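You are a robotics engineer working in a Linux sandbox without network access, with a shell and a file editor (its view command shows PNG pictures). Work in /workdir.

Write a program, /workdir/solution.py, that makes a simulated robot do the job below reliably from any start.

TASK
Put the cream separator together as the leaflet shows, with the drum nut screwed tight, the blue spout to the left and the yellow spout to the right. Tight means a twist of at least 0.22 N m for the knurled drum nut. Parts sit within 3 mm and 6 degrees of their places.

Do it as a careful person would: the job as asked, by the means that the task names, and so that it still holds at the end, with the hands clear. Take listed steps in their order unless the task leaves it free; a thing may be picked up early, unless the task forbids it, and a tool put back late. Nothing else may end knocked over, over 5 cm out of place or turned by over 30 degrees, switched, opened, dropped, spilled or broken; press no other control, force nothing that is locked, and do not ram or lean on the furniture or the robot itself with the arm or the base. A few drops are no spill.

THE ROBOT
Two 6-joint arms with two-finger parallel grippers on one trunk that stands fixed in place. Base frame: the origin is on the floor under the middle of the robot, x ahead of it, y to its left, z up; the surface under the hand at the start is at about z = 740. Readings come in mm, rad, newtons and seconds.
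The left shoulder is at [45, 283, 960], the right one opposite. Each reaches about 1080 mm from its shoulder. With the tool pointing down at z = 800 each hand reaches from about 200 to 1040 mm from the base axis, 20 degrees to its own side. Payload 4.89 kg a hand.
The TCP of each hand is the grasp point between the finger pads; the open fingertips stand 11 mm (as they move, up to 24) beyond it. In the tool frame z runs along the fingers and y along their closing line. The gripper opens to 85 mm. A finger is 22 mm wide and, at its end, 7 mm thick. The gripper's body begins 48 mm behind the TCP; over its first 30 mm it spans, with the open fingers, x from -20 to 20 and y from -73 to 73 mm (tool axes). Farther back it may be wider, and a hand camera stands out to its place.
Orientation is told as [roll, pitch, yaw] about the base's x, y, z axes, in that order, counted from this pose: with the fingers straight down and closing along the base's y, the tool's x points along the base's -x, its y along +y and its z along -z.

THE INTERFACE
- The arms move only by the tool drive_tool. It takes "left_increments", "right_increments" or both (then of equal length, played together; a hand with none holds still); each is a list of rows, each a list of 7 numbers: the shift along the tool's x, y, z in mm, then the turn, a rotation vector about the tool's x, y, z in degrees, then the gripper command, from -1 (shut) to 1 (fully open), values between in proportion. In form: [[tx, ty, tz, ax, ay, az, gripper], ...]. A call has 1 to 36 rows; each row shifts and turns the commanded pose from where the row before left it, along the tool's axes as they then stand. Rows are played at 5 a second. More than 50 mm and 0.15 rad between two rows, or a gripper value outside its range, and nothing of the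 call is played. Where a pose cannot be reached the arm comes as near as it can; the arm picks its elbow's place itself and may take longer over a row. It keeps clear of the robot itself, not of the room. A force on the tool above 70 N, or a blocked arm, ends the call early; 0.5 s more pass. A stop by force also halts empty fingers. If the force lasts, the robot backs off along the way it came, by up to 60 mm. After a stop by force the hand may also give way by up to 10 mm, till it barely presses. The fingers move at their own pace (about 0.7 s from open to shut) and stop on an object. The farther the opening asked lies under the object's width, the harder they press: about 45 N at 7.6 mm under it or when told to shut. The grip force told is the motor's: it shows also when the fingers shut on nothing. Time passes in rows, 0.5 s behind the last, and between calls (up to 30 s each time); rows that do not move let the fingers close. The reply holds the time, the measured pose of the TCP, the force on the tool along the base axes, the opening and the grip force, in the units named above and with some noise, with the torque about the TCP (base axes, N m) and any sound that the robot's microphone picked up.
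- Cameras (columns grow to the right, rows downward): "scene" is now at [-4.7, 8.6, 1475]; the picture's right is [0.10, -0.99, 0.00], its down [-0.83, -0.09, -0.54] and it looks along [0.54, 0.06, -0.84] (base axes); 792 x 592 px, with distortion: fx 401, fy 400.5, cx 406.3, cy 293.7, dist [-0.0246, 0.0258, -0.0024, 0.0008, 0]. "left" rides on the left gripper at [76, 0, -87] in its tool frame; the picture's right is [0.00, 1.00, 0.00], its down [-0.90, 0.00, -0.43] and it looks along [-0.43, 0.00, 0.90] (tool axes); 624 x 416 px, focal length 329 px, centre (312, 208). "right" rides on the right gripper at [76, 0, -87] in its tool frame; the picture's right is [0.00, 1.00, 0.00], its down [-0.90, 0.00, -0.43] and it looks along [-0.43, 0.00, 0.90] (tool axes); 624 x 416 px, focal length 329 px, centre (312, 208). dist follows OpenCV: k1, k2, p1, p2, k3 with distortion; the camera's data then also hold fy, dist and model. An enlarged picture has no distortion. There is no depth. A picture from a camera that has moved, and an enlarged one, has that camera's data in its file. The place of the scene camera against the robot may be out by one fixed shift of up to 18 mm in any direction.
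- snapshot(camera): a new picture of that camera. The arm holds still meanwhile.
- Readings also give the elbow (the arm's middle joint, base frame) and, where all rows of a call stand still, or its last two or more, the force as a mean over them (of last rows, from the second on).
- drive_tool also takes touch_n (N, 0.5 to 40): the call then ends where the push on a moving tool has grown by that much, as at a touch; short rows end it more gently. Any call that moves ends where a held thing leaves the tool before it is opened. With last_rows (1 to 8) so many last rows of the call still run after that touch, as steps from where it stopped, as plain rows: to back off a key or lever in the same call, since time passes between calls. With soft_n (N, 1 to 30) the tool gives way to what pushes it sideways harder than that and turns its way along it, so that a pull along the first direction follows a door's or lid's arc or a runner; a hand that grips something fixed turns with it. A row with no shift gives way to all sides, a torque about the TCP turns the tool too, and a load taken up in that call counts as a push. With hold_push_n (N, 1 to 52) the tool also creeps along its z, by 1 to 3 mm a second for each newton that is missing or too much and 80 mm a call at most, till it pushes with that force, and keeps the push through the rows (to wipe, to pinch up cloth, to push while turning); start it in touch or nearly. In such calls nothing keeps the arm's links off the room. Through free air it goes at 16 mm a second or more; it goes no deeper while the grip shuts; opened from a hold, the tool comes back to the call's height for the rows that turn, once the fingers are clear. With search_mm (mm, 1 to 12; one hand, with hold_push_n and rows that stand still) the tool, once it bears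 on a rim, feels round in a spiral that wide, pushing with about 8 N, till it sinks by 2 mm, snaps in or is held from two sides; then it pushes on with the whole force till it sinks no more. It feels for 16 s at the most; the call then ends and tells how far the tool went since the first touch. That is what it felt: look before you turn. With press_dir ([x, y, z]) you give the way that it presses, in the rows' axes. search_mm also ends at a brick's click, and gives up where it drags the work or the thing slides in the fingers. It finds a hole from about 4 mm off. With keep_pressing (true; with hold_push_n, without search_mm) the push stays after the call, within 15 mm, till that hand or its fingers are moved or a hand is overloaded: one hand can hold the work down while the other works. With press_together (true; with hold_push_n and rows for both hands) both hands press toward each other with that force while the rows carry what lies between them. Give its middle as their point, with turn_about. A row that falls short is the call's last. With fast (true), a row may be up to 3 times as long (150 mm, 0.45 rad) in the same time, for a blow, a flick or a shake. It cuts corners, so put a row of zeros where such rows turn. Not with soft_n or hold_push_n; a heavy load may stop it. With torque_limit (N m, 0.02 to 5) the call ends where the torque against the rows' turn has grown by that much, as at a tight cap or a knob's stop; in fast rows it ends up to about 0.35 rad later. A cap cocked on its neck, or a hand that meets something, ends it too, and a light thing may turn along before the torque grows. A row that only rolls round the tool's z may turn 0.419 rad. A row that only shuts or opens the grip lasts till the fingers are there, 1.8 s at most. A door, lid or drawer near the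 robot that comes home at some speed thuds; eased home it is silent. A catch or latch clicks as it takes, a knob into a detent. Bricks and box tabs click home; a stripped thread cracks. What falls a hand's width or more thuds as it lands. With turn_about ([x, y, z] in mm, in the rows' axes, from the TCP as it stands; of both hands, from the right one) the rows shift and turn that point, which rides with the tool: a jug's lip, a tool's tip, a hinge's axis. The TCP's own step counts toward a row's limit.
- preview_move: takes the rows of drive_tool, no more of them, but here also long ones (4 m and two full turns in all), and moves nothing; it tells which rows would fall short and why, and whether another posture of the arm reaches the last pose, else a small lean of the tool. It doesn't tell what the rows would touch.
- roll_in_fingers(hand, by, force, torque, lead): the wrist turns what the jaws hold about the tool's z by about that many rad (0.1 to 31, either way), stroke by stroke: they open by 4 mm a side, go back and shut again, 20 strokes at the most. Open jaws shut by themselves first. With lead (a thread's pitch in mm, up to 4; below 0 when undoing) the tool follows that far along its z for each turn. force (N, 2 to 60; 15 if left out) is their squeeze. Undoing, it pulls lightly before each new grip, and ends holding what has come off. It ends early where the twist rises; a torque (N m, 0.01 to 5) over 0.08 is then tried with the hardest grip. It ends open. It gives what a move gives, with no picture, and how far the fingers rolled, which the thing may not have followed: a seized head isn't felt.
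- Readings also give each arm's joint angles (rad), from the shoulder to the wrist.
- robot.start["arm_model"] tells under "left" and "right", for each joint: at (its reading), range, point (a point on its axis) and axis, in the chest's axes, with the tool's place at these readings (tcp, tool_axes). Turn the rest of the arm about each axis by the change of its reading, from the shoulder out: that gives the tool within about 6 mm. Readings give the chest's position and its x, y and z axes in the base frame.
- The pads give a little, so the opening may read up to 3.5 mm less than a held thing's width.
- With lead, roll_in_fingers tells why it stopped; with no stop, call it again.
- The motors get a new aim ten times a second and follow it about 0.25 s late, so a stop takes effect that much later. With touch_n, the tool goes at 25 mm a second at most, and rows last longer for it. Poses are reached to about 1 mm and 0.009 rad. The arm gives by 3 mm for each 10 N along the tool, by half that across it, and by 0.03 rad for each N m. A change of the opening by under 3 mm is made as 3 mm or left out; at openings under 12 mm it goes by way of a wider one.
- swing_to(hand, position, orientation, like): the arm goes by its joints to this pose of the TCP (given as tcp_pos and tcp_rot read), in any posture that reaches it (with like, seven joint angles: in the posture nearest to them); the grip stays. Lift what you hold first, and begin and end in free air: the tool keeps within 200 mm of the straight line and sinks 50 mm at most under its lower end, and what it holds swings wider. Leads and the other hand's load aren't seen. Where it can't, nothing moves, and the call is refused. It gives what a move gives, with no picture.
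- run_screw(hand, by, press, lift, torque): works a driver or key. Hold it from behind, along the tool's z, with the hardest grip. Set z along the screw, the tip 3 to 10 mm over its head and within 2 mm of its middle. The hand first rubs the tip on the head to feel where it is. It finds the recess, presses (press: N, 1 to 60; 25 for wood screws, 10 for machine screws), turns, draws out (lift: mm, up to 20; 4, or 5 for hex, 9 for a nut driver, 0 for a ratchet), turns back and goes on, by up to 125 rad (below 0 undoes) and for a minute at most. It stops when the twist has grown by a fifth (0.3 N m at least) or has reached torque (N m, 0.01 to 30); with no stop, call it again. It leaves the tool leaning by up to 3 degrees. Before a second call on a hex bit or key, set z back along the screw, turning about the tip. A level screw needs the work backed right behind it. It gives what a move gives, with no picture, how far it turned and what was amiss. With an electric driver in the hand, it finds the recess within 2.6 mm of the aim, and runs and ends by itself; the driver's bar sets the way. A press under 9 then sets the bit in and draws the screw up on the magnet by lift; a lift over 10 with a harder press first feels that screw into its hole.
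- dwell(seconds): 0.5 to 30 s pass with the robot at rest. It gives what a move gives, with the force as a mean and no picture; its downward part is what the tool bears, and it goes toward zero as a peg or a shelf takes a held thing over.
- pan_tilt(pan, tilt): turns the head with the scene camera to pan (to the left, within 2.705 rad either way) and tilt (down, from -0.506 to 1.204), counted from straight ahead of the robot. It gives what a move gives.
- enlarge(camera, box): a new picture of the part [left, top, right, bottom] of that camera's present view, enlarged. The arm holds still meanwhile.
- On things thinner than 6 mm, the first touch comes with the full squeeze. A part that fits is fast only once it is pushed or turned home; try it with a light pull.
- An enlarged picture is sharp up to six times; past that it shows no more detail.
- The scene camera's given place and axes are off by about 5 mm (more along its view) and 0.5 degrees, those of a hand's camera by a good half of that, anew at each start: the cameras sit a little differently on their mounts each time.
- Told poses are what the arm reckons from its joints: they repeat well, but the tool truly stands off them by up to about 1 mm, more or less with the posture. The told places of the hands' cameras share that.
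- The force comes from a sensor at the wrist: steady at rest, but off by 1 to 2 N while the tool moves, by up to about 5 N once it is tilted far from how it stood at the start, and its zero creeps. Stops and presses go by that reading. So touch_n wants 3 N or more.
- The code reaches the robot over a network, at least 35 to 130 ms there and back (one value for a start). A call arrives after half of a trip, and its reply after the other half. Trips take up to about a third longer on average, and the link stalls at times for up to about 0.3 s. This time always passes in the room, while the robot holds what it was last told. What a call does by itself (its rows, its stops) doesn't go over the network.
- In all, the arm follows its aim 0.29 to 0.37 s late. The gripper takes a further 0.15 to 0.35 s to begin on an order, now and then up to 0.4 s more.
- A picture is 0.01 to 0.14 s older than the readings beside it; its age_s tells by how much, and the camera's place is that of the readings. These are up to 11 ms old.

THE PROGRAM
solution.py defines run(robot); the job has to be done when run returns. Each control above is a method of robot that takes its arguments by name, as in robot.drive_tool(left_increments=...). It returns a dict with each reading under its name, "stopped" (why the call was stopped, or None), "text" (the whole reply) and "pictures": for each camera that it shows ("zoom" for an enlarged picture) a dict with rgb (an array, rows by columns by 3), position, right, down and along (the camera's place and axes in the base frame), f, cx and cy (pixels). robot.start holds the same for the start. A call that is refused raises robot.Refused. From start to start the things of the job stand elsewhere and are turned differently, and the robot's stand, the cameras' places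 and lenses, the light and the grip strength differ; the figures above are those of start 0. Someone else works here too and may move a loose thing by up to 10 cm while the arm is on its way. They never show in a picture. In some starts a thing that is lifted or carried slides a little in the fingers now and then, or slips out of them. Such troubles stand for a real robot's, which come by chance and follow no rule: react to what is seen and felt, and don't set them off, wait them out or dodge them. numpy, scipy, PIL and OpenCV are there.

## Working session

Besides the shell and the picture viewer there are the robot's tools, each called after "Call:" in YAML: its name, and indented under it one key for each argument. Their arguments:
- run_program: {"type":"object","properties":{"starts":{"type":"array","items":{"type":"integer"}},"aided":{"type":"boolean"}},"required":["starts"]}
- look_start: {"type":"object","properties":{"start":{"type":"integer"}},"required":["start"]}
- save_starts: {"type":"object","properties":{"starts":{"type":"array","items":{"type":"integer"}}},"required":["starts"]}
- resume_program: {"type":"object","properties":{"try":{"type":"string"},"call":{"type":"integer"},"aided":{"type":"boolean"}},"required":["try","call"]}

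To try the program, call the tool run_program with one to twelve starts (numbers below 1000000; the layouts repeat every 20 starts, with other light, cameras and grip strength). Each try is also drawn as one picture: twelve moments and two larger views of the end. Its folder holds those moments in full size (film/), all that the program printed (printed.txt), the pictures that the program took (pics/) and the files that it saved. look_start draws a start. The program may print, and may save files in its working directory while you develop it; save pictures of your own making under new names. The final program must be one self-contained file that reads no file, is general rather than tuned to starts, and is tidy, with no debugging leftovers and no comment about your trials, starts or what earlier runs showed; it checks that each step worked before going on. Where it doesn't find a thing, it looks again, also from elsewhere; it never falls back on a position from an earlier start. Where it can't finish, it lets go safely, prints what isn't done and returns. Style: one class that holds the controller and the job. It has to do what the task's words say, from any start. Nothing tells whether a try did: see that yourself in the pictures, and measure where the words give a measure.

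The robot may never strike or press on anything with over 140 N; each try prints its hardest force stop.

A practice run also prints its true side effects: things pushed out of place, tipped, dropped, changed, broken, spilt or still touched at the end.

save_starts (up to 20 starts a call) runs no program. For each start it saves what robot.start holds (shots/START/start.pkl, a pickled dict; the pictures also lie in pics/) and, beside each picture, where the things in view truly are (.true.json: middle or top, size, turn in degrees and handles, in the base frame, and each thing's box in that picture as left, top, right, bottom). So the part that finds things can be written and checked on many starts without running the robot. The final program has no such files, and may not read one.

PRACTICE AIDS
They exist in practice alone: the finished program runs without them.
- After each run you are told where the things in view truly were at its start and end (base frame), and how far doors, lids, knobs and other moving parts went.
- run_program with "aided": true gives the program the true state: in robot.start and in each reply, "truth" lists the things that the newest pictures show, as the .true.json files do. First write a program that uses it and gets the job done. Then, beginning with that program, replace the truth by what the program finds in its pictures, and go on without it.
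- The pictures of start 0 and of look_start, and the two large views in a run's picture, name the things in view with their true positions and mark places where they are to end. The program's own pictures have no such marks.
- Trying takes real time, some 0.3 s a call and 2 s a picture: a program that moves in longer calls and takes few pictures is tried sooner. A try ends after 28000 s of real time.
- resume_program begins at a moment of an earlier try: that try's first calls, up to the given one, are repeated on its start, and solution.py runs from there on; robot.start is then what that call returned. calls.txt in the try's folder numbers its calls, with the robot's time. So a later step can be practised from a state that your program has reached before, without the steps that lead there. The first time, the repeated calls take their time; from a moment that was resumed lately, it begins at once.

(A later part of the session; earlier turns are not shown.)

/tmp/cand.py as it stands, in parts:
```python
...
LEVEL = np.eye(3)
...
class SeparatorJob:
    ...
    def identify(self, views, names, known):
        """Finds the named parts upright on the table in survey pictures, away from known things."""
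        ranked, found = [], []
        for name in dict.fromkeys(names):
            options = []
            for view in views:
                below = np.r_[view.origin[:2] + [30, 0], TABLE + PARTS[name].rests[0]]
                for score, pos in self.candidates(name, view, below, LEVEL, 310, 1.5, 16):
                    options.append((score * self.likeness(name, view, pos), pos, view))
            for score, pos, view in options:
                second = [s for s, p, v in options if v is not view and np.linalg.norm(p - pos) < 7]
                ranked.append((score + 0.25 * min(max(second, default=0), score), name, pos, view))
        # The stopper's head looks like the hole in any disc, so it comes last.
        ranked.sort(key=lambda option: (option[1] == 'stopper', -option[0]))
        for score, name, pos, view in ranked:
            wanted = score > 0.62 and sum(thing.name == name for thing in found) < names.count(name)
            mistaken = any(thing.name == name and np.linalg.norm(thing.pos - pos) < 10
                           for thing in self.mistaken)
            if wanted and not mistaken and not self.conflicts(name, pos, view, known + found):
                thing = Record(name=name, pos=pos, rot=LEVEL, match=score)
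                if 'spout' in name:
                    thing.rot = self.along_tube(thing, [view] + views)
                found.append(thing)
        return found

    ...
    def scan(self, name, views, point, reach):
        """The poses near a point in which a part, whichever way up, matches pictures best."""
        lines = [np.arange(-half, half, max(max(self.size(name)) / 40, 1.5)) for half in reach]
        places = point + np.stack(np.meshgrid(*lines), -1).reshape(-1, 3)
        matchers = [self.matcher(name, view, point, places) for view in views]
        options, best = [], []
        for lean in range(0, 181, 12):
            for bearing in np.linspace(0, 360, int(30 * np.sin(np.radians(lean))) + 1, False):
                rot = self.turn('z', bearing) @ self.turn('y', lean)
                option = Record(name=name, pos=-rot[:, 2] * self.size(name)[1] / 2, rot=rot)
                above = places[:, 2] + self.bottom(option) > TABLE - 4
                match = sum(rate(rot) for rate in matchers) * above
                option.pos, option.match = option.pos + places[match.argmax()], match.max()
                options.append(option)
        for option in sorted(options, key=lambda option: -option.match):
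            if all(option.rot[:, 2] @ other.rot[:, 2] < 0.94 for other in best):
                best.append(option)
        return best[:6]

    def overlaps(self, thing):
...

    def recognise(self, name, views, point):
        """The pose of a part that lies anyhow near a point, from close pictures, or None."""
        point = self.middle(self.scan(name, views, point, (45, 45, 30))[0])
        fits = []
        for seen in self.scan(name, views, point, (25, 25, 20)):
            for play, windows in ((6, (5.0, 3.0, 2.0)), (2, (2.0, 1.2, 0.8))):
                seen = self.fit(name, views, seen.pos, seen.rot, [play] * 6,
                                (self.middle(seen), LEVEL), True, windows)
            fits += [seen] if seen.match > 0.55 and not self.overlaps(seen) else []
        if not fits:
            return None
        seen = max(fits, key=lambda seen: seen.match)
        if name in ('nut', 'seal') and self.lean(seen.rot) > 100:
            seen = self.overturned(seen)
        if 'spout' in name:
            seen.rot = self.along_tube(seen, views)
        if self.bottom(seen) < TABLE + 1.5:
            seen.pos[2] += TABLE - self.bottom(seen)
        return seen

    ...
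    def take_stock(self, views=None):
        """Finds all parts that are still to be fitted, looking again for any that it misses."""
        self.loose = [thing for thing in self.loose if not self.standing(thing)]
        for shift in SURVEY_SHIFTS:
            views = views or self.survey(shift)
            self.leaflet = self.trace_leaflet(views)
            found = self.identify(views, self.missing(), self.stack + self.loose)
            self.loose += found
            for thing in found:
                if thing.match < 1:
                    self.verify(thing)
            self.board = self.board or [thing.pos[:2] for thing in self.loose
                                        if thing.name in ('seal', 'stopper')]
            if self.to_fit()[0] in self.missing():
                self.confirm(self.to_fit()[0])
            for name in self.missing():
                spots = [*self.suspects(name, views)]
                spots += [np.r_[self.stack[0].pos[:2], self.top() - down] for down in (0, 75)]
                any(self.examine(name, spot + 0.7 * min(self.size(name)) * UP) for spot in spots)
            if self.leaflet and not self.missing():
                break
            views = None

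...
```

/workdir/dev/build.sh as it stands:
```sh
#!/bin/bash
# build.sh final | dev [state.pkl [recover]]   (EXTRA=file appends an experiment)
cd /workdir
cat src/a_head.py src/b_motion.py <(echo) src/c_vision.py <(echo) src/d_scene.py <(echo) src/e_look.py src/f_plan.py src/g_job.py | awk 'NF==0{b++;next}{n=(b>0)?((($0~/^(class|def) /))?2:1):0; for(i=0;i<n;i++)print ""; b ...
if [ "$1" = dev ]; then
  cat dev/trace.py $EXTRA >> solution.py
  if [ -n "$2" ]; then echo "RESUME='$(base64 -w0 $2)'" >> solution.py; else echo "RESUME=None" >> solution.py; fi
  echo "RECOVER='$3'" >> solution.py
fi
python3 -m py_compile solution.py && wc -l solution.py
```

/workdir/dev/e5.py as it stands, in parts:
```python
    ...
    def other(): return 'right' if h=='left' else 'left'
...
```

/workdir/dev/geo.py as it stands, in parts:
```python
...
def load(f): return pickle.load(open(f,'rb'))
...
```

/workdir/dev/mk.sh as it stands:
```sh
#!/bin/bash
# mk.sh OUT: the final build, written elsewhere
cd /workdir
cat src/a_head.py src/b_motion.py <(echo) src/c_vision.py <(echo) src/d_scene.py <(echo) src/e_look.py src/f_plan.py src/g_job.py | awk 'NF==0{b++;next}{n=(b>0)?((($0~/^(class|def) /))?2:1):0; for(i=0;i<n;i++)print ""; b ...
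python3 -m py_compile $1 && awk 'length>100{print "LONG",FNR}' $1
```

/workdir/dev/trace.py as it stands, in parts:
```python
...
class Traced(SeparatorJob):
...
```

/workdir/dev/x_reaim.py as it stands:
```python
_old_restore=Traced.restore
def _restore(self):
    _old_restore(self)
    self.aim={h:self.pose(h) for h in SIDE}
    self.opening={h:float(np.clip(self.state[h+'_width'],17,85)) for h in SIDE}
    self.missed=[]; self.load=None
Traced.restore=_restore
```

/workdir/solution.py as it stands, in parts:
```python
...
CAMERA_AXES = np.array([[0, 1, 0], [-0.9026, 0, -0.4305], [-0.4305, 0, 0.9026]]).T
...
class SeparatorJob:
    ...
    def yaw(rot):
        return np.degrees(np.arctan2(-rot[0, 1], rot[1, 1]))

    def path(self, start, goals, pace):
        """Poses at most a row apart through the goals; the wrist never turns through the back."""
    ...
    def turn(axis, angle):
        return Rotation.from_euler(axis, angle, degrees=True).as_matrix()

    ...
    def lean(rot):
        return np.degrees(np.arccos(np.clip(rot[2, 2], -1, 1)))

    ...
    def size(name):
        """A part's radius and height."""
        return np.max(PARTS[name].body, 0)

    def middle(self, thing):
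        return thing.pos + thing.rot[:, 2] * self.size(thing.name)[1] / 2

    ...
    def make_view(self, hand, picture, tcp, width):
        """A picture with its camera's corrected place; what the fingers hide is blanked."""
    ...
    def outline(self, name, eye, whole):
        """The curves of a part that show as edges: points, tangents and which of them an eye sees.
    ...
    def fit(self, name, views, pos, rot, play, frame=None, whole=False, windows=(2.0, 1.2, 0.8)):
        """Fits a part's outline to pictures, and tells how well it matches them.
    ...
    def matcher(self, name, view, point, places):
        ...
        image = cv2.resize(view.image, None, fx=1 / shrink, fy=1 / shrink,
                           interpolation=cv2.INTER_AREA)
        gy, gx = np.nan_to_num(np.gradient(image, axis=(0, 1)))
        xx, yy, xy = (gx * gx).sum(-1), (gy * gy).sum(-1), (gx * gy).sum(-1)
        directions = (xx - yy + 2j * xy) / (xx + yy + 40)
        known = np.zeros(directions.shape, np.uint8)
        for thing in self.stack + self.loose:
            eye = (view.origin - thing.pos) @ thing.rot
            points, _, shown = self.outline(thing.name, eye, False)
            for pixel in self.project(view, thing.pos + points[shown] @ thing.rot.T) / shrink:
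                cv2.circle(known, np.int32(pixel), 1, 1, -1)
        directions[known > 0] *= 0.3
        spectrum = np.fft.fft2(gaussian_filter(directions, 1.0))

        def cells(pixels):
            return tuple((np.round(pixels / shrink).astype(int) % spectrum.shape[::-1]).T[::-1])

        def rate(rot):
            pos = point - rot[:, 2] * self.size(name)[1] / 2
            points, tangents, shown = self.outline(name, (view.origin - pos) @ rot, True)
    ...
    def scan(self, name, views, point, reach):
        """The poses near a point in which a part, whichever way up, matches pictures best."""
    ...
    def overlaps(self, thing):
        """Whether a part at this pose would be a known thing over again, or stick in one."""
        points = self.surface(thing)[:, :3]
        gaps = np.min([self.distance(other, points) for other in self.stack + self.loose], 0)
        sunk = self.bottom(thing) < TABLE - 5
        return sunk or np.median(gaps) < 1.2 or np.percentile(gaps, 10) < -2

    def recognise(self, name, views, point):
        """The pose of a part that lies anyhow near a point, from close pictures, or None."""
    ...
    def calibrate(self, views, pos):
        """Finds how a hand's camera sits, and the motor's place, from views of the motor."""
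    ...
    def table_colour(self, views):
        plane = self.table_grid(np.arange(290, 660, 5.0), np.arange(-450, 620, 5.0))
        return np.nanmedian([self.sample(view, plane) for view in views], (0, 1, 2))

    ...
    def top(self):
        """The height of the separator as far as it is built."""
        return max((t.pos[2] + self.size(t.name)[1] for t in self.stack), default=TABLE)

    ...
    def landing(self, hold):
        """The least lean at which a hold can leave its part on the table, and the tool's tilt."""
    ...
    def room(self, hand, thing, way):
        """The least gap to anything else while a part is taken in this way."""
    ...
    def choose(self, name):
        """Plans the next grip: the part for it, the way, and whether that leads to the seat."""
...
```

View /tmp/ends_060.png

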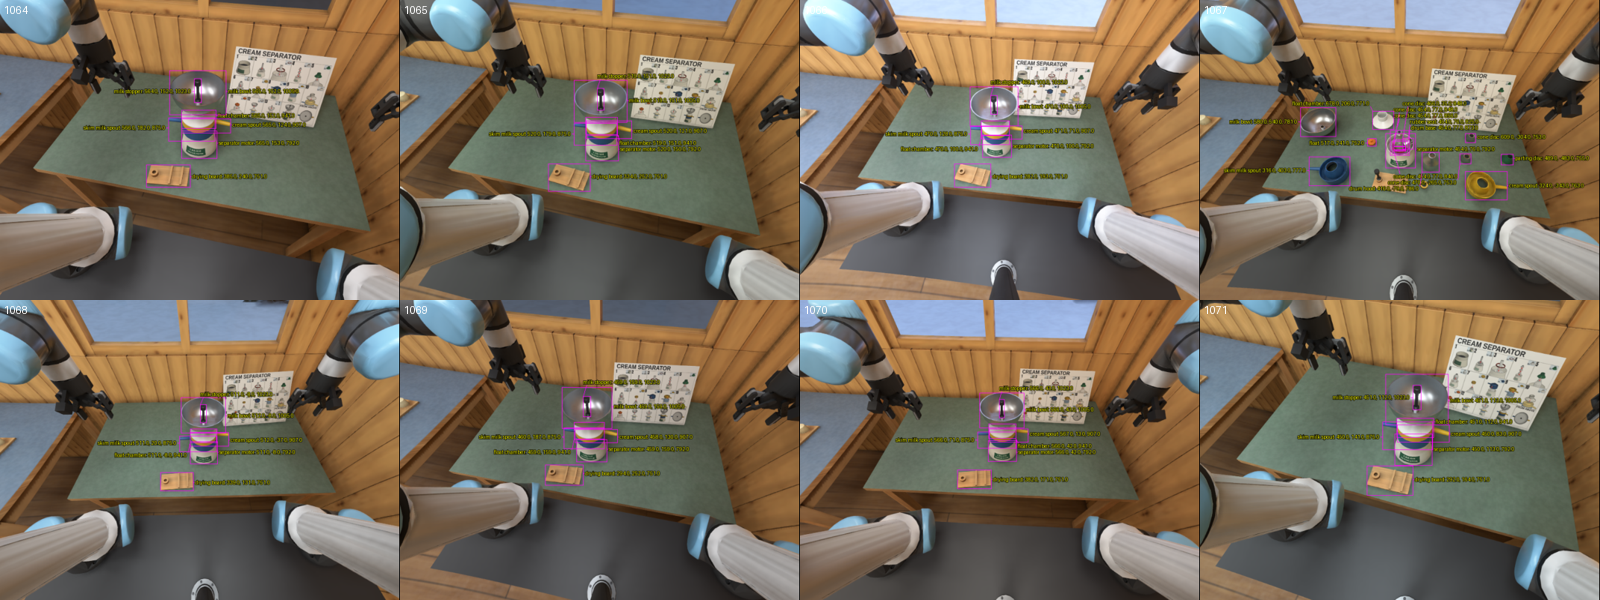

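View /tmp/checks_060.png

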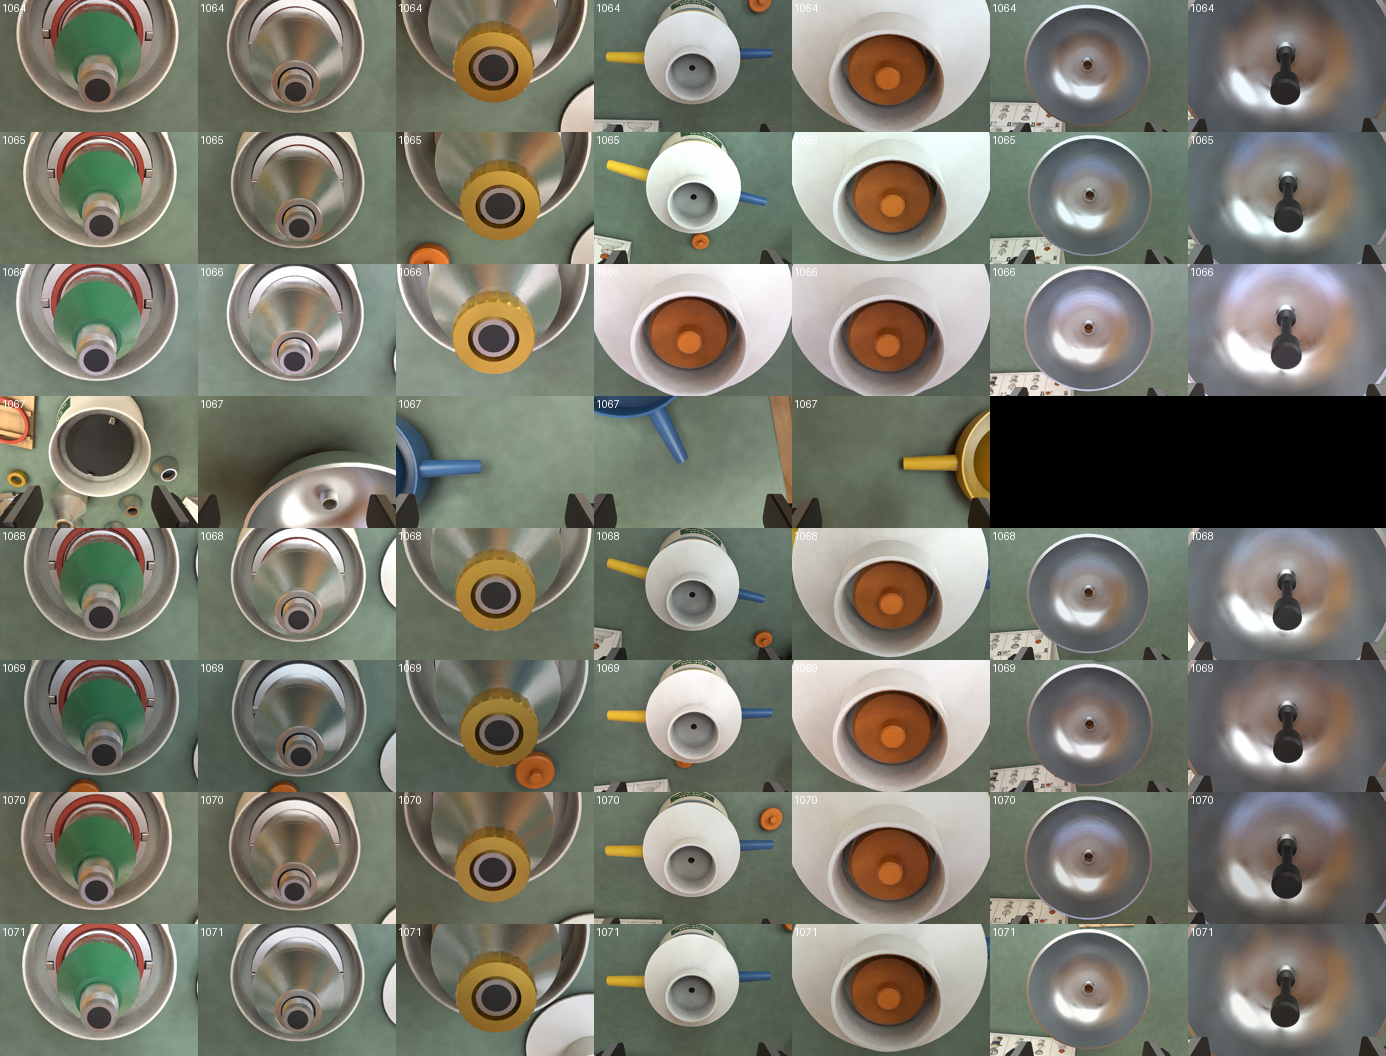

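```bash
cd /workdir && cat > dev/l67.py <<'E'
"""loads the pictures of a final run as views; state from another run of the same layout"""
import sys,pickle,glob,os,json,time,importlib.util,numpy as np
from types import SimpleNamespace as R
from PIL import Image
sp=importlib.util.spec_from_file_location('s',sys.argv[1]); S=importlib.util.module_from_spec(sp); sp.loader.exec_module(S)
np.set_printoptions(suppress=True,precision=1)
d='runs/060_start1067'
calls=[l.split() for l in open(d+'/calls.txt') if l[0].isdigit()]
shots=[int(c[0]) for c in calls if c[3] in('snapshot','enlarge')]
files=sorted((f for f in glob.glob(d+'/pics/*.png') if not os.path.basename(f).startswith('000')),key=lambda f:int(os.path.basename(f).split('_')[0]))
m=dict(zip(shots,files))
def rec(v):
    if isinstance(v,dict) and '__rec' in v: return R(**{k:rec(x) for k,x in v['__rec'].items()})
    return [rec(x) for x in v] if isinstance(v,list) else v
class J(S.SeparatorJob):
    def __init__(s): s.missed=[]; s.keep_out=(np.zeros(2),0); s.log=[]
    def use(s,h): s.hand=h
    def reachable(s,h,g): return True
    def view(s,c,hand):
        p=json.load(open(m[c][:-3]+'json')); p['rgb']=np.array(Image.open(m[c]).convert('RGB'))
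        tool=np.array([p[k] for k in('right','down','along')]).T@S.CAMERA_AXES.T
        return s.make_view(hand,p,np.array(p['position'])-tool@S.CAMERA_PLACE,85)
def job():
    for f in sorted(glob.glob('runs/042_start47/state_c*')):
        j=J(); vars(j).update({k:rec(v) for k,v in pickle.load(open(f,'rb')).items()})
        if len(j.stack)==6: break
    j.offsets={h:np.zeros(6) for h in S.SIDE}
    return j
E
cat > dev/t50.py <<'E'
exec(open('dev/l67.py').read())
j=job(); print([(t.name,t.pos) for t in j.stack]); print([c for c in shots if c<70])
for c in shots:
    if 12<c<66: print(c,json.load(open(m[c][:-3]+'json'))['position'],end='; ')
E
OMP_NUM_THREADS=1 python3 dev/t50.py solution.py
```

```text
[('motor', array([454.9,  76. , 740. ])), ('base', array([454. ,  76.8, 814. ])), ('seal', array([453.6,  76.8, 822. ])), ('disc', array([454.2,  76.5, 826.5])), ('disc', array([454. ,  76.8, 834.5])), ('disc', array([453.6,  76.6, 842.5]))]
[3, 4, 6, 7, 9, 10, 12, 13, 17, 20, 23, 26, 29, 33, 36, 39, 42, 45, 48, 52, 55, 61, 64, 68]
13 [387.1, -321.0, 1176.8]; 17 [435.6, 174.5, 1015.1]; 20 [450.8, 134.3, 1103.7]; 23 [434.9, -26.2, 1015.4]; 26 [322.2, 28.8, 994.9]; 29 [392.4, 74.7, 969.7]; 33 [433.8, 173.7, 1016.4]; 36 [449.0, 133.2, 1103.8]; 39 [433.4, -26.3, 1016.4]; 42 [321.8, 27.7, 995.4]; 45 [390.2, 73.6, 970.2]; 48 [403.6, -483.2, 927.3]; 52 [223.7, 157.5, 967.0]; 55 [401.8, 129.9, 915.3]; 61 [309.1, 76.2, 1150.2]; 64 [394.9, 76.7, 969.9]; 
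```

```bash
cd /workdir && cat >> dev/l67.py <<'E'
def calibrated():
    j=job()
    for hand,cs in(('left',(17,20,23,26,29)),('right',(33,36,39,42,45))):
        j.offsets[hand],place,mis=j.calibrate([j.view(c,hand) for c in cs],np.array([455.,76,740]))
    j.cloth={'left':j.table_colour([j.view(c,'left') for c in(3,6,9,12)]),'right':j.table_colour([j.view(c,'right') for c in(4,7,10,13)])}
    j.loose=[t for t in j.loose if t.name!='disc']; j.hand='left'
    return j
def show(j,t): return f"mid{j.middle(t)} lean{j.lean(t.rot):.0f} bearing{np.degrees(np.arctan2(t.rot[1,2],t.rot[0,2])):.0f} m{t.match:.2f}"
E
cat > dev/t51.py <<'E'
exec(open('dev/l67.py').read())
j=calibrated(); print(j.offsets)
for cs,down in(((221,224,227),0),((230,233,236),75)):
    views=[j.view(c,'left') for c in cs]
    point=np.r_[j.stack[0].pos[:2],j.top()-down]+0.7*min(j.size('disc'))*S.UP
    t=time.time(); opts=j.scan('disc',views,point,(45,45,30)); print('point',point,f'{time.time()-t:.0f}s')
    for o in opts: print('  scan',show(j,o),j.overlaps(o))
    pt=np.array([466,35,848.])
    for seen in j.scan('disc',views,pt,(25,25,20)):
        s0=show(j,seen)
        for play, windows in ((6, (5.0, 3.0, 2.0)), (2, (2.0, 1.2, 0.8))):
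            seen = j.fit('disc', views, seen.pos, seen.rot, [play] * 6,(j.middle(seen), S.LEVEL), True, windows)
        print('  near truth',s0,'->',show(j,seen),j.overlaps(seen))
E
OMP_NUM_THREADS=1 python3 dev/t51.py solution.py
```

```text
{'left': array([-1.2,  1.4, -0.1, -4.8,  2.7,  7. ]), 'right': array([ 0.3, -2.3,  0.8, -2.8, -0.1,  8.3])}
point [454.9  76.  951.9] 6s
  scan mid[438.4 100.  930.9] lean72 bearing99 m2.75 False
  scan mid[442.9  56.5 926.4] lean60 bearing-152 m2.44 False
  scan mid[445.9  71.5 924.9] lean48 bearing78 m2.39 True
  scan mid[453.4  83.5 971.4] lean24 bearing-83 m2.38 False
  scan mid[429.4  50.5 927.9] lean84 bearing-120 m2.38 False
  scan mid[423.4  79.  977.4] lean132 bearing172 m2.34 False
  near truth mid[466.5  35.5 849. ] lean60 bearing-69 m4.21 -> mid[466.7  34.7 848.5] lean54 bearing-71 m0.75 False
  near truth mid[481.5  46.  861. ] lean72 bearing-25 m3.75 -> mid[482.   46.1 861.7] lean71 bearing-22 m0.47 False
  near truth mid[481.5  46.  856.5] lean96 bearing-24 m3.35 -> mid[482.3  46.7 853.6] lean94 bearing-22 m0.46 False
  near truth mid[472.5  58.  861. ] lean120 bearing0 m3.30 -> mid[473.   57.8 858.5] lean117 bearing5 m0.47 False
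  near truth mid[489.  58. 849.] lean120 bearing152 m3.28 -> mid[490.2  58.2 850. ] lean124 bearing153 m0.46 False
  near truth mid[466.5  46.  862.5] lean12 bearing51 m3.24 -> mid[467.2  46.5 860.7] lean13 bearing39 m0.47 False
point [454.9  76.  876.9] 4s
  scan mid[414.4  73.  849.9] lean72 bearing-174 m4.36 False
  scan mid[409.9  71.5 848.4] lean96 bearing180 m4.23 False
  scan mid[414.4  83.5 846.9] lean72 bearing161 m4.01 False
  scan mid[417.4  56.5 846.9] lean72 bearing-149 m3.91 False
  scan mid[421.9 106.  849.9] lean96 bearing132 m3.73 False
  scan mid[411.4  61.  848.4] lean96 bearing-156 m3.70 False
  near truth mid[466.5  35.5 846. ] lean60 bearing-69 m4.54 -> mid[466.3  34.9 848.5] lean54 bearing-71 m0.79 False
  near truth mid[450.   37.  853.5] lean60 bearing-125 m3.68 -> mid[449.5  36.8 857.1] lean57 bearing-123 m0.37 False
  near truth mid[489.   47.5 847.5] lean60 bearing-28 m3.57 -> mid[489.7  46.7 847.9] lean56 bearing-30 m0.43 False
  near truth mid[441.   53.5 855. ] lean120 bearing42 m3.21 -> mid[440.9  54.2 856.9] lean119 bearing44 m0.42 False
  near truth mid[456.   40.  835.5] lean60 bearing-152 m3.09 -> mid[456.4  40.2 836.4] lean60 bearing-152 m0.41 True
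  near truth mid[490.5  58.  841.5] lean108 bearing-12 m3.02 -> mid[488.9  56.1 846.2] lean106 bearing-9 m0.38 False
```

```bash
cd /workdir && cat > dev/t52.py <<'E'
exec(open('dev/l67.py').read())
j=calibrated()
views=[j.view(c,'left') for c in (230,233,236)]
for down in (85,100,110):
    point=np.r_[j.stack[0].pos[:2],j.top()-down]+0.7*min(j.size('disc'))*S.UP
    print('point',point,*[show(j,o) for o in j.scan('disc',views,point,(45,45,30))[:4]],sep='\n   ')
    t=time.time(); seen=j.recognise('disc',views,point); print(' ->',seen and show(j,seen),f'{time.time()-t:.0f}s',flush=True)
E
cat > dev/t53.py <<'E'
exec(open('dev/l67.py').read())
j=job(); j.loose=[t for t in j.loose if t.name!='disc']; j.hand='left'
axis=j.stack[0].pos
for bearing in (-71,-30,0,30,70,110,150,180,-150,-110):
    rot=j.turn('z',bearing)@j.turn('y',54); mid=np.r_[axis[:2]+43*j.turn('z',bearing)[:2,0],848.5]
    t=R(name='disc',pos=mid-13.5*rot[:,2],rot=rot); j.loose=[o for o in j.loose if o.name!='disc']+[t]
    t0=time.time()
    try:
        thing,way,seat=j.choose('disc'); print(bearing,thing.name,j.hand,f'yaw{j.yaw(way.rot):.0f} lean{j.lean(way.rot@S.TOOL_DOWN):.0f} tilt{way.hold.tilt} w{way.hold.width}',way.hold.pos,'landing',j.landing(way.hold),'room',round(j.room(j.hand,thing,way),1),f'{time.time()-t0:.0f}s',flush=True)
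    except RuntimeError as e: print(bearing,e,f'{time.time()-t0:.0f}s',flush=True)
E
export OMP_NUM_THREADS=1 OPENBLAS_NUM_THREADS=1; python3 dev/t52.py solution.py > /tmp/a.txt 2>&1 & timeout 200 python3 dev/t53.py solution.py; wait; cat /tmp/a.txt
```

```text
-71 disc left yaw-71 lean9 tilt45 w30.5 [23.6  0.  35.3] landing (0, np.float64(45.0)) room 3.8 2s
-30 disc left yaw-30 lean9 tilt45 w30.5 [23.6  0.  35.3] landing (0, np.float64(45.0)) room 3.8 1s
0 disc left yaw-0 lean9 tilt45 w30.5 [23.6  0.  35.3] landing (0, np.float64(45.0)) room 3.8 1s
30 disc left yaw30 lean9 tilt45 w30.5 [23.6  0.  35.3] landing (0, np.float64(45.0)) room 3.8 1s
70 disc left yaw70 lean9 tilt45 w30.5 [23.6  0.  35.3] landing (0, np.float64(45.0)) room 3.8 1s
110 disc left yaw-70 lean9 tilt-45 w30.5 [-23.6   0.   35.3] landing (0, np.float64(-45.0)) room 3.8 1s
150 disc left yaw-30 lean9 tilt-45 w30.5 [-23.6   0.   35.3] landing (0, np.float64(-45.0)) room 3.8 1s
180 disc left yaw-0 lean9 tilt-45 w30.5 [-23.6   0.   35.3] landing (0, np.float64(-45.0)) room 3.8 1s
-150 disc left yaw30 lean9 tilt-45 w30.5 [-23.6   0.   35.3] landing (0, np.float64(-45.0)) room 3.8 1s
-110 disc left yaw70 lean9 tilt-45 w30.5 [-23.6   0.   35.3] landing (0, np.float64(-45.0)) room 3.8 1s
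point
   [454.9  76.  866.9]
   mid[411.4  76.  842.9] lean84 bearing180 m4.61
   mid[411.4  67.  836.9] lean96 bearing-156 m4.18
   mid[412.9  70.  847.4] lean72 bearing-161 m4.10
   mid[411.4  88.  836.9] lean96 bearing156 m4.03
 -> None 9s
point
   [454.9  76.  851.9]
   mid[409.9  83.5 830.9] lean96 bearing168 m4.84
   mid[411.4  58.  823.4] lean96 bearing-156 m4.53
   mid[409.9  76.  824.9] lean108 bearing-174 m4.40
   mid[411.4  76.  847.4] lean72 bearing-174 m4.40
 -> None 11s
point
   [454.9  76.  841.9]
   mid[466.9  34.  844.9] lean60 bearing-69 m4.74
   mid[409.9  85.  829.9] lean96 bearing168 m4.74
   mid[411.4  58.  820.9] lean96 bearing-156 m4.65
   mid[411.4  74.5 846.4] lean72 bearing-174 m4.33
 -> mid[466.3  34.9 848.5] lean54 bearing-71 m0.80 12s
```

```bash
cd /workdir && cat > dev/t54.py <<'E'
src=open('solution.py').read()
import sys
variants={'now':[], 'whole':[("self.outline(thing.name, eye, False)\n            for pixel","self.outline(thing.name, eye, True)\n            for pixel")]}
variants['whole.1']=variants['whole']+[("directions[known > 0] *= 0.3","directions[known > 0] *= 0.1")]
for k,v in variants.items():
    s=src
    for a,b in v: assert a in s; s=s.replace(a,b)
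    open(f'/tmp/v_{k}.py','w').write(s)
E
python3 dev/t54.py; cat > dev/t55.py <<'E'
exec(open('dev/l67.py').read())
j=calibrated()
for cs in ((230,233,236),(221,224,227)):
  views=[j.view(c,'left') for c in cs]
  for down in (100,):
    point=np.r_[j.stack[0].pos[:2],j.top()-down]+0.7*min(j.size('disc'))*S.UP
    print(sys.argv[1],cs,'point',point,*[show(j,o)+f' {j.overlaps(o)}' for o in j.scan('disc',views,point,(45,45,30))[:4]],sep='\n   ',flush=True)
E
export OMP_NUM_THREADS=1 OPENBLAS_NUM_THREADS=1; python3 dev/t55.py /tmp/v_whole.py > /tmp/a.txt 2>&1 & python3 dev/t55.py /tmp/v_whole.1.py; wait; cat /tmp/a.txt; ls runs/*/v*examine*.pkl | cut -d/ -f2 | sort | uniq -c; grep -l "recognise" dev/*.py
```

```text
/tmp/v_whole.1.py
   (230, 233, 236)
   point
   [454.9  76.  851.9]
   mid[411.4  76.  847.4] lean72 bearing-174 m4.27 False
   mid[409.9  83.5 829.4] lean96 bearing168 m4.21 True
   mid[409.9  55.  823.4] lean84 bearing-156 m4.05 True
   mid[466.9  34.  844.4] lean60 bearing-69 m3.87 False
/tmp/v_whole.1.py
   (221, 224, 227)
   point
   [454.9  76.  851.9]
   mid[409.9  67.  848.9] lean84 bearing-168 m4.52 False
   mid[409.9  86.5 857.9] lean84 bearing168 m4.35 False
   mid[466.9  34.  850.4] lean60 bearing-69 m3.95 False
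   mid[409.9  79.  829.4] lean108 bearing174 m3.89 True
/tmp/v_whole.py
   (230, 233, 236)
   point
   [454.9  76.  851.9]
   mid[409.9  83.5 830.9] lean96 bearing168 m4.62 True
   mid[412.9  58.  824.9] lean96 bearing-156 m4.41 True
   mid[411.4  76.  847.4] lean72 bearing-174 m4.38 False
   mid[409.9  74.5 821.9] lean108 bearing-174 m4.30 True
/tmp/v_whole.py
   (221, 224, 227)
   point
   [454.9  76.  851.9]
   mid[409.9  67.  848.9] lean84 bearing-168 m4.88 False
   mid[409.9  86.5 857.9] lean84 bearing168 m4.70 False
   mid[409.9  79.  829.4] lean108 bearing174 m4.30 True
   mid[466.9  34.  850.4] lean60 bearing-69 m4.17 False
     18 023_start0
    205 025_start0
      3 026_start0
     15 029_start26
      3 035_start33
      3 035_start37
   1593 039_start40
   1586 039_start42
   1640 039_start43
    855 039_start44
   1629 039_start45
     21 040_start42
      3 042_start45
      3 042_start47
      3 042_start48
      3 047_start1024
dev/sum.py
dev/t25.py
dev/t52.py
dev/trace.py
```

```bash
cd /workdir && python3 - <<'E'
import sys; sys.path.insert(0,'dev'); from ed import *
sub(D,'''        """The poses near a point in which a part, whichever way up, matches pictures best."""''',
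      '''        """For each way up, a part's pose near a point that matches pictures; the best first."""''')
sub(D,'''        options, best = [], []
        for lean in range(0, 181, 12):''','''        options = []
        for lean in range(0, 181, 12):''')
sub(D,'''        for option in sorted(options, key=lambda option: -option.match):
            if all(option.rot[:, 2] @ other.rot[:, 2] < 0.94 for other in best):
                best.append(option)
        return best[:6]
''','''        return sorted(options, key=lambda option: -option.match)

    @staticmethod
    def distinct(options, feature, gap):
        """The options whose feature differs by more than a gap from that of all those before."""
        kept = []
        for option in options:
            if all(np.linalg.norm(feature(option) - feature(other)) > gap for other in kept):
                kept.append(option)
        return kept
''')
sub(D,'''    def recognise(self, name, views, point):
        """The pose of a part that lies anyhow near a point, from close pictures, or None."""
        point = self.middle(self.scan(name, views, point, (45, 45, 30))[0])
        fits = []
        for seen in self.scan(name, views, point, (25, 25, 20)):
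            for play, windows in ((6, (5.0, 3.0, 2.0)), (2, (2.0, 1.2, 0.8))):
                seen = self.fit(name, views, seen.pos, seen.rot, [play] * 6,
                                (self.middle(seen), LEVEL), True, windows)
            fits += [seen] if seen.match > 0.55 and not self.overlaps(seen) else []
        if not fits:
            return None
        seen = max(fits, key=lambda seen: seen.match)
''','''    def pin_down(self, name, views, point):
        """The best credible pose of a part whose middle is about at a point, or None."""
        options, fits = self.scan(name, views, point, (25, 25, 20)), []
        for seen in self.distinct(options, lambda option: option.rot[:, 2], 0.35)[:6]:
            for play, windows in ((6, (5.0, 3.0, 2.0)), (2, (2.0, 1.2, 0.8))):
                seen = self.fit(name, views, seen.pos, seen.rot, [play] * 6,
                                (self.middle(seen), LEVEL), True, windows)
            fits += [seen] if seen.match > 0.55 and not self.overlaps(seen) else []
        return max(fits, key=lambda seen: seen.match, default=None)

    def recognise(self, name, views, point):
        """The pose of a part that lies anyhow near a point, from close pictures, or None."""
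        for spot in self.distinct(self.scan(name, views, point, (45, 45, 30)), self.middle, 40)[:3]:
            if seen := self.pin_down(name, views, self.middle(spot)):
                break
        else:
            return None
''')
sub(E,"self.top() - down] for down in (0, 75)]","self.top() - down] for down in (0, 50, 100)]")
E
dev/mk.sh /tmp/cand.py; awk 'length>100' /tmp/cand.py; cat > dev/t56.py <<'E'
exec(open('dev/l67.py').read())
j=calibrated()
cs=eval(sys.argv[2]); views=[j.view(c,'left') for c in cs]
pd=j.pin_down
def pin(n,v,p):
    r=pd(n,v,p); print('     spot',p,r and show(j,r)); return r
j.pin_down=pin
for down in (0,50,90,100,110):
    point=np.r_[j.stack[0].pos[:2],j.top()-down]+0.7*min(j.size('disc'))*S.UP
    t=time.time(); seen=j.recognise('disc',views,point); print(cs,down,'->',seen and show(j,seen),f'{time.time()-t:.0f}s',flush=True)
E
export OMP_NUM_THREADS=1 OPENBLAS_NUM_THREADS=1; python3 dev/t56.py /tmp/cand.py 221,224,227 > /tmp/a.txt 2>&1 & python3 dev/t56.py /tmp/cand.py 230,233,236; wait; cat /tmp/a.txt; cat dev/t25.py
```

```text
     spot [430.9  77.5 951.9] None
     spot [493.9  47.5 980.4] None
     spot [492.4 103.  980.4] None
(230, 233, 236) 0 -> None 14s
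     spot [415.9  73.  871.9] None
     spot [480.4  65.5 871.9] None
     spot [438.4 109.  895.9] None
(230, 233, 236) 50 -> None 20s
     spot [409.9  82.  833.4] None
     spot [466.9  34.  845.4] mid[466.3  34.9 848.5] lean54 bearing-71 m0.80
(230, 233, 236) 90 -> mid[466.3  34.9 848.5] lean54 bearing-71 m0.80 17s
     spot [409.9  83.5 830.9] None
     spot [466.9  34.  844.4] mid[466.3  34.9 848.5] lean54 bearing-71 m0.80
(230, 233, 236) 100 -> mid[466.3  34.9 848.5] lean54 bearing-71 m0.80 18s
     spot [466.9  34.  844.9] mid[466.3  34.9 848.5] lean54 bearing-71 m0.80
(230, 233, 236) 110 -> mid[466.3  34.9 848.5] lean54 bearing-71 m0.80 13s
     spot [438.4 100.  930.9] None
     spot [442.9  56.5 926.4] None
     spot [453.4  83.5 971.4] None
(221, 224, 227) 0 -> None 23s
     spot [414.4  70.  871.9] None
     spot [453.4  76.  885.4] None
     spot [484.9  53.5 871.9] mid[466.7  34.7 848.7] lean55 bearing-71 m0.70
(221, 224, 227) 50 -> mid[466.7  34.7 848.7] lean55 bearing-71 m0.70 24s
     spot [411.4  77.5 843.9] None
     spot [465.4  34.  851.4] mid[466.7  34.7 848.4] lean54 bearing-71 m0.76
(221, 224, 227) 90 -> mid[466.7  34.7 848.4] lean54 bearing-71 m0.76 20s
     spot [409.9  67.  848.9] None
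     spot [466.9  34.  847.4] mid[466.7  34.7 848.5] lean54 bearing-71 m0.75
(221, 224, 227) 100 -> mid[466.7  34.7 848.5] lean54 bearing-71 m0.75 21s
     spot [409.9  68.5 840.4] None
     spot [466.9  34.  849.4] mid[466.7  34.7 848.4] lean54 bearing-71 m0.75
(221, 224, 227) 110 -> mid[466.7  34.7 848.4] lean54 bearing-71 m0.75 18s
import sys; sys.path.insert(0,'dev')
from vlib import *
import re
run=sys.argv[1]; j=job(); ims=[]
log=open(f'runs/{run}/log.txt').read()
for name,pt,last in re.findall(r'recognise \[([a-z ]+), <views>, \[([^\]]+)\].* v(\d+)_examine',log):
    if len(sys.argv)>2 and last not in sys.argv[2:]: continue
    point=np.array(pt.split(),float)
    V=[ld(j,f) for k in range(int(last)-2,int(last)+1) for f in glob.glob(f'runs/{run}/v{k:03d}_examine*.pkl')]; t=time.time()
    j.stack,j.loose=([Record(**t) for t in V[0].p[k]] for k in('stack','loose'))
    a=j.scan(name,V,point,(45,45,30)); print([(j.middle(s).round().tolist(),round(j.lean(s.rot)),round(s.match,2)) for s in a])
    s=j.recognise(name,V,point)
    if s is None: s=a[0]; print('NONE')
    a=s.rot[:,2]
    print(last,name,j.middle(s),f'lean {j.lean(s.rot):.1f} bearing {np.degrees(np.arctan2(a[1],a[0])):.1f} bottom {j.bottom(s):.1f} m {s.match:.2f}',f'{time.time()-t:.0f}s',[(x['centre'],x['tilt']) for x in V[0].p['truth'] or [] if NM.get(x['name'])==name and x['tilt']>3])
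    for v in V:
        ims.append(cv2.resize(draw(j,v,[s],whole=True),None,fx=.66,fy=.66,interpolation=cv2.INTER_AREA))
sheet(ims,3)
```

```bash
cd /workdir; cat > dev/t57.py <<'E'
exec(open('dev/l67.py').read())
import re
NM={'drum base':'base','rubber seal':'seal','cone disc':'disc','parting disc':'parting disc','drum hood':'hood','skim milk spout':'blue spout','cream spout':'yellow spout','float chamber':'chamber','float':'float','milk bowl':'bowl','milk stopper':'stopper','knurled drum nut':'nut'}
cases=[]
for run in '023_start0 025_start0 026_start0 029_start26 035_start33 035_start37 040_start42 042_start45 047_start1024'.split():
    found=re.findall(r'recognise \[([a-z ]+), <views>, \[([^\]]+)\]\] -> (\S+).* v(\d+)_examine',open(f'runs/{run}/log.txt').read())
    seen=set()
    for name,pt,res,last in found:
        key=(name,tuple(np.round(np.array(pt.split(),float)/30)))
        if key not in seen: seen.add(key); cases.append((run,name,pt,res,last))
k=int(sys.argv[2]); print(len(cases))
for run,name,pt,res,last in cases[k::2]:
    j=J(); V=[]
    for n in range(int(last)-2,int(last)+1):
        for f in glob.glob(f'runs/{run}/v{n:03d}_examine*.pkl'):
            p=pickle.load(open(f,'rb')); p['rgb']=np.array(Image.open(f[:-3]+'png').convert('RGB')); j.offsets={p['hand']:p['offsets']}; j.cloth=p['cloth']
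            V.append(j.make_view(p['hand'],p,p['tcp'][0],p['width']))
    j.stack,j.loose=([R(**t) for t in p[key]] for key in('stack','loose')); t=time.time()
    s=j.recognise(name,V,np.array(pt.split(),float))
    tr=[round(np.linalg.norm(np.array(x['centre'])-(j.middle(s)+29*('spout' in name)*s.rot[:,0])),1) for x in p['truth'] or [] if NM.get(x['name'])==name] if s else ''
    print(run,last,name,'was',res[:5],'now',s and show(j,s),'off truth',tr and min(tr),f'{time.time()-t:.0f}s',flush=True)
E
export OMP_NUM_THREADS=1 OPENBLAS_NUM_THREADS=1; timeout 480 python3 dev/t57.py /tmp/cand.py 0 > /tmp/a.txt 2>&1 & timeout 480 python3 dev/t57.py /tmp/cand.py 1 > /tmp/b.txt 2>&1; wait; cat /tmp/a.txt /tmp/b.txt | cut -c1-140
```

```text
49
023_start0 041 float was None now None off truth  9s
023_start0 047 stopper was None now None off truth  27s
023_start0 053 base was None now None off truth  27s
025_start0 075 hood was None now None off truth  24s
025_start0 081 hood was None now mid[ 420.5 -385.3  776.6] lean118 bearing-7 m0.77 off truth 0.7 11s
025_start0 087 hood was None now None off truth  21s
025_start0 093 nut was <nut now mid[520.  -54.7 758.5] lean90 bearing-60 m0.78 off truth [] 7s
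025_start0 099 chamber was <cham now mid[579.9 285.7 781.1] lean124 bearing-74 m0.66 off truth 0.3 15s
025_start0 105 float was <floa now mid[436.5 259.3 761.9] lean89 bearing104 m0.92 off truth 0.6 8s
025_start0 125 hood was None now None off truth  19s
025_start0 152 base was None now None off truth  29s
025_start0 216 stopper was None now None off truth  33s
025_start0 239 hood was None now None off truth  27s
025_start0 248 float was None now None off truth  8s
025_start0 279 hood was None now None off truth  26s
025_start0 343 float was None now None off truth  16s
025_start0 383 chamber was None now None off truth  29s
029_start26 023 hood was None now None off truth  26s
029_start26 029 hood was None now None off truth  26s
029_start26 035 hood was None now None off truth  26s
035_start37 090 blue spout was <blue now mid[527.4 154.9 877.2] lean6 bearing-116 m0.90 off truth 1.0 15s
040_start42 107 hood was <hood now mid[ 523.6 -130.1  778.1] lean109 bearing-99 m0.60 off truth 0.6 14s
040_start42 131 hood was None now None off truth  21s
49
023_start0 044 nut was None now None off truth  12s
023_start0 050 hood was None now mid[ 420.4 -385.2  776.5] lean118 bearing-7 m0.85 off truth 0.7 11s
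023_start0 056 chamber was None now None off truth  29s
025_start0 078 hood was None now None off truth  24s
025_start0 084 hood was None now None off truth  24s
025_start0 090 hood was None now None off truth  26s
025_start0 096 chamber was None now None off truth  30s
025_start0 102 float was None now None off truth  18s
025_start0 122 hood was None now None off truth  26s
025_start0 145 hood was <hood now mid[ 420.4 -385.3  776.5] lean118 bearing-7 m0.87 off truth 0.7 15s
025_start0 166 base was <base now mid[318.7 -55.7 768.2] lean109 bearing-58 m0.85 off truth 0.8 14s
025_start0 233 hood was None now None off truth  26s
025_start0 242 hood was None now None off truth  19s
025_start0 251 float was None now None off truth  17s
025_start0 297 float was None now None off truth  15s
025_start0 368 hood was None now None off truth  25s
026_start0 224 stopper was <stop now mid[419.1 543.1 750.7] lean89 bearing135 m0.68 off truth [] 14s
029_start26 026 hood was None now None off truth  12s
029_start26 032 hood was None now None off truth  20s
035_start33 062 blue spout was <blue now mid[452.9 143.8 877. ] lean18 bearing106 m0.95 off truth 0.2 14s
040_start42 089 nut was <nut now mid[ 515.7 -181.9  762.3] lean78 bearing81 m0.67 off truth [] 8s
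040_start42 114 hood was None now None off truth  12s
040_start42 134 hood was None now None off truth  29s
042_start45 066 nut was <nut now mid[ 474.7 -289.   758.5] lean90 bearing-132 m0.79 off truth [] 8s
```

```bash
cd /workdir && cat > dev/x_stop.py <<'E'
_old_take=Traced.take
def _take(self,name):
    if len(self.stack)>=6: raise TimeoutError('end of exp')
    return _old_take(self,name)
Traced.take=_take
E
EXTRA=dev/x_stop.py dev/build.sh dev
```

```text
1881 solution.py
```

Call:
run_program:
  starts: [1067]
  aided: true

```text
start 1067: the program ran to its end; ended at 243 s after 146 calls; force stops 0; side effects: none; picture: runs/061_start1067/film.png
truly, at the start (base frame, mm): separator motor middle [455.0, 76.0, 792.0], turned -100.0 degrees; drum base middle [284.0, -147.0, 799.0], turned -97.0 degrees; rubber seal middle [297.0, 71.0, 759.0], turned -94.0 degrees; cone disc middle [602.0, 21.0, 753.0], turned -152.0 degrees; cone disc middle [427.0, -184.0, 753.0], turned 150.0 degrees; cone disc middle [458.0, -318.0, 753.0], turned -86.0 degrees; cone disc middle [561.0, -91.0, 753.0], turned -87.0 degrees; cone disc middle [543.0, -189.0, 753.0], turned 73.0 degrees; cone disc middle [609.0, -304.0, 753.0], turned -172.0 degrees; parting disc middle [489.0, -483.0, 755.0], turned 43.0 degrees; drum hood middle [416.0, -79.0, 786.0], turned -98.0 degrees; skim milk spout middle [316.0, 403.0, 777.0], turned 92.0 degrees; cream spout middle [324.0, -343.0, 763.0], turned -89.0 degrees; float chamber middle [678.0, 206.0, 771.0], turned -67.0 degrees; float middle [517.0, 241.0, 752.0], turned 20.0 degrees; milk bowl middle [580.0, 540.0, 781.0], turned -35.0 degrees
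truly, at the end (base frame, mm): separator motor middle [454.0, 76.0, 792.0], turned -90.0 degrees; drum base middle [454.0, 76.0, 873.0], turned -90.0 degrees; rubber seal middle [453.0, 76.0, 825.0], turned -67.0 degrees; cone disc middle [454.0, 76.0, 840.0], turned -153.0 degrees; cone disc middle [454.0, 76.0, 856.0], turned 165.0 degrees; cone disc middle [458.0, -318.0, 753.0], turned -86.0 degrees; cone disc middle [454.0, 76.0, 848.0], turned -86.0 degrees; cone disc middle [543.0, -189.0, 753.0], turned 73.0 degrees; cone disc middle [609.0, -304.0, 753.0], turned -172.0 degrees; parting disc middle [489.0, -483.0, 755.0], turned 43.0 degrees; drum hood middle [416.0, -79.0, 786.0], turned -98.0 degrees; skim milk spout middle [316.0, 403.0, 777.0], turned 92.0 degrees; cream spout middle [324.0, -343.0, 763.0], turned -89.0 degrees; float chamber middle [678.0, 206.0, 771.0], turned -67.0 degrees; float middle [517.0, 241.0, 752.0], turned 20.0 degrees; milk bowl middle [580.0, 540.0, 781.0], turned -35.0 degrees
Stopped: end of exp. Not fitted: disc, disc, disc, parting disc, hood, nut, blue spout, yellow spout, chamber, float, bowl, stopper.
[243s c146] end
```

```bash
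cd /workdir && ls runs/061_start1067/state_* | tail -1 && cat dev/x_reaim.py > dev/x_67.py && cat >> dev/x_67.py <<'E'
_restore2=Traced.restore
def _restore3(self):
    _restore2(self)
    self.loose=[t for t in self.loose if np.linalg.norm(t.pos[:2]-[543,-189])>20]
Traced.restore=_restore3
TIME_ALLOWED=1300
E
EXTRA=dev/x_67.py dev/build.sh dev runs/061_start1067/state_c0146.pkl recover
```

```text
runs/061_start1067/state_c0145.pkl
1889 solution.py
base64: runs/061_start1067/state_c0146.pkl: No such file or directory
```

```bash
cd /workdir && EXTRA=dev/x_67.py dev/build.sh dev runs/061_start1067/state_c0145.pkl recover; tail -c 200 solution.py | cut -c1-80; wc -c solution.py
```

```text
1889 solution.py
AAAAAC/AlHSUYowFdXN1YWyUiIwEY29zdJRHAAAAAAAAAAB1c4wEbG9hZJROjAV0aWdodJSJjAJmMJR9
RECOVER='recover'
107217 solution.py
```

Call:
resume_program:
  try: "060_start1067"
  call: 167
  aided: true

```text
start 1067: the program ran to its end; ended at 354 s after 41 calls; force stops 0; side effects: none; picture: runs/062_start1067/film.png
truly, at the start (base frame, mm): separator motor middle [455.0, 76.0, 792.0], turned -100.0 degrees; drum base middle [284.0, -147.0, 799.0], turned -97.0 degrees; rubber seal middle [297.0, 71.0, 759.0], turned -94.0 degrees; cone disc middle [602.0, 21.0, 753.0], turned -152.0 degrees; cone disc middle [427.0, -184.0, 753.0], turned 150.0 degrees; cone disc middle [458.0, -318.0, 753.0], turned -86.0 degrees; cone disc middle [561.0, -91.0, 753.0], turned -87.0 degrees; cone disc middle [543.0, -189.0, 753.0], turned 73.0 degrees; cone disc middle [609.0, -304.0, 753.0], turned -172.0 degrees; parting disc middle [489.0, -483.0, 755.0], turned 43.0 degrees; drum hood middle [416.0, -79.0, 786.0], turned -98.0 degrees; skim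 milk spout middle [316.0, 403.0, 777.0], turned 92.0 degrees; cream spout middle [324.0, -343.0, 763.0], turned -89.0 degrees; float chamber middle [678.0, 206.0, 771.0], turned -67.0 degrees; float middle [517.0, 241.0, 752.0], turned 20.0 degrees; milk bowl middle [580.0, 540.0, 781.0], turned -35.0 degrees
truly, at the end (base frame, mm): separator motor middle [454.0, 76.0, 792.0], turned -90.0 degrees; drum base middle [455.0, 77.0, 873.0], turned -89.0 degrees; rubber seal middle [455.0, 76.0, 825.0], turned -69.0 degrees; cone disc middle [455.0, 77.0, 840.0], turned -153.0 degrees; cone disc middle [455.0, 77.0, 856.0], turned 150.0 degrees; cone disc middle [458.0, -318.0, 753.0], turned -86.0 degrees; cone disc middle [455.0, 77.0, 848.0], turned -86.0 degrees; cone disc middle [466.0, 35.0, 848.0], turned 42.0 degrees; cone disc middle [609.0, -304.0, 753.0], turned -172.0 degrees; parting disc middle [489.0, -483.0, 755.0], turned 43.0 degrees; drum hood middle [416.0, -79.0, 786.0], turned -98.0 degrees; skim milk spout middle [316.0, 403.0, 777.0], turned 92.0 degrees; cream spout middle [324.0, -343.0, 763.0], turned -89.0 degrees; float chamber middle [678.0, 206.0, 771.0], turned -67.0 degrees; float middle [517.0, 241.0, 752.0], turned 20.0 degrees; milk bowl middle [580.0, 540.0, 781.0], turned -35.0 degrees
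Stopped: the left arm fell short. Not fitted: disc, disc, disc, parting disc, hood, nut, blue spout, yellow spout, chamber, float, bowl, stopper.
[354s c186] end
```

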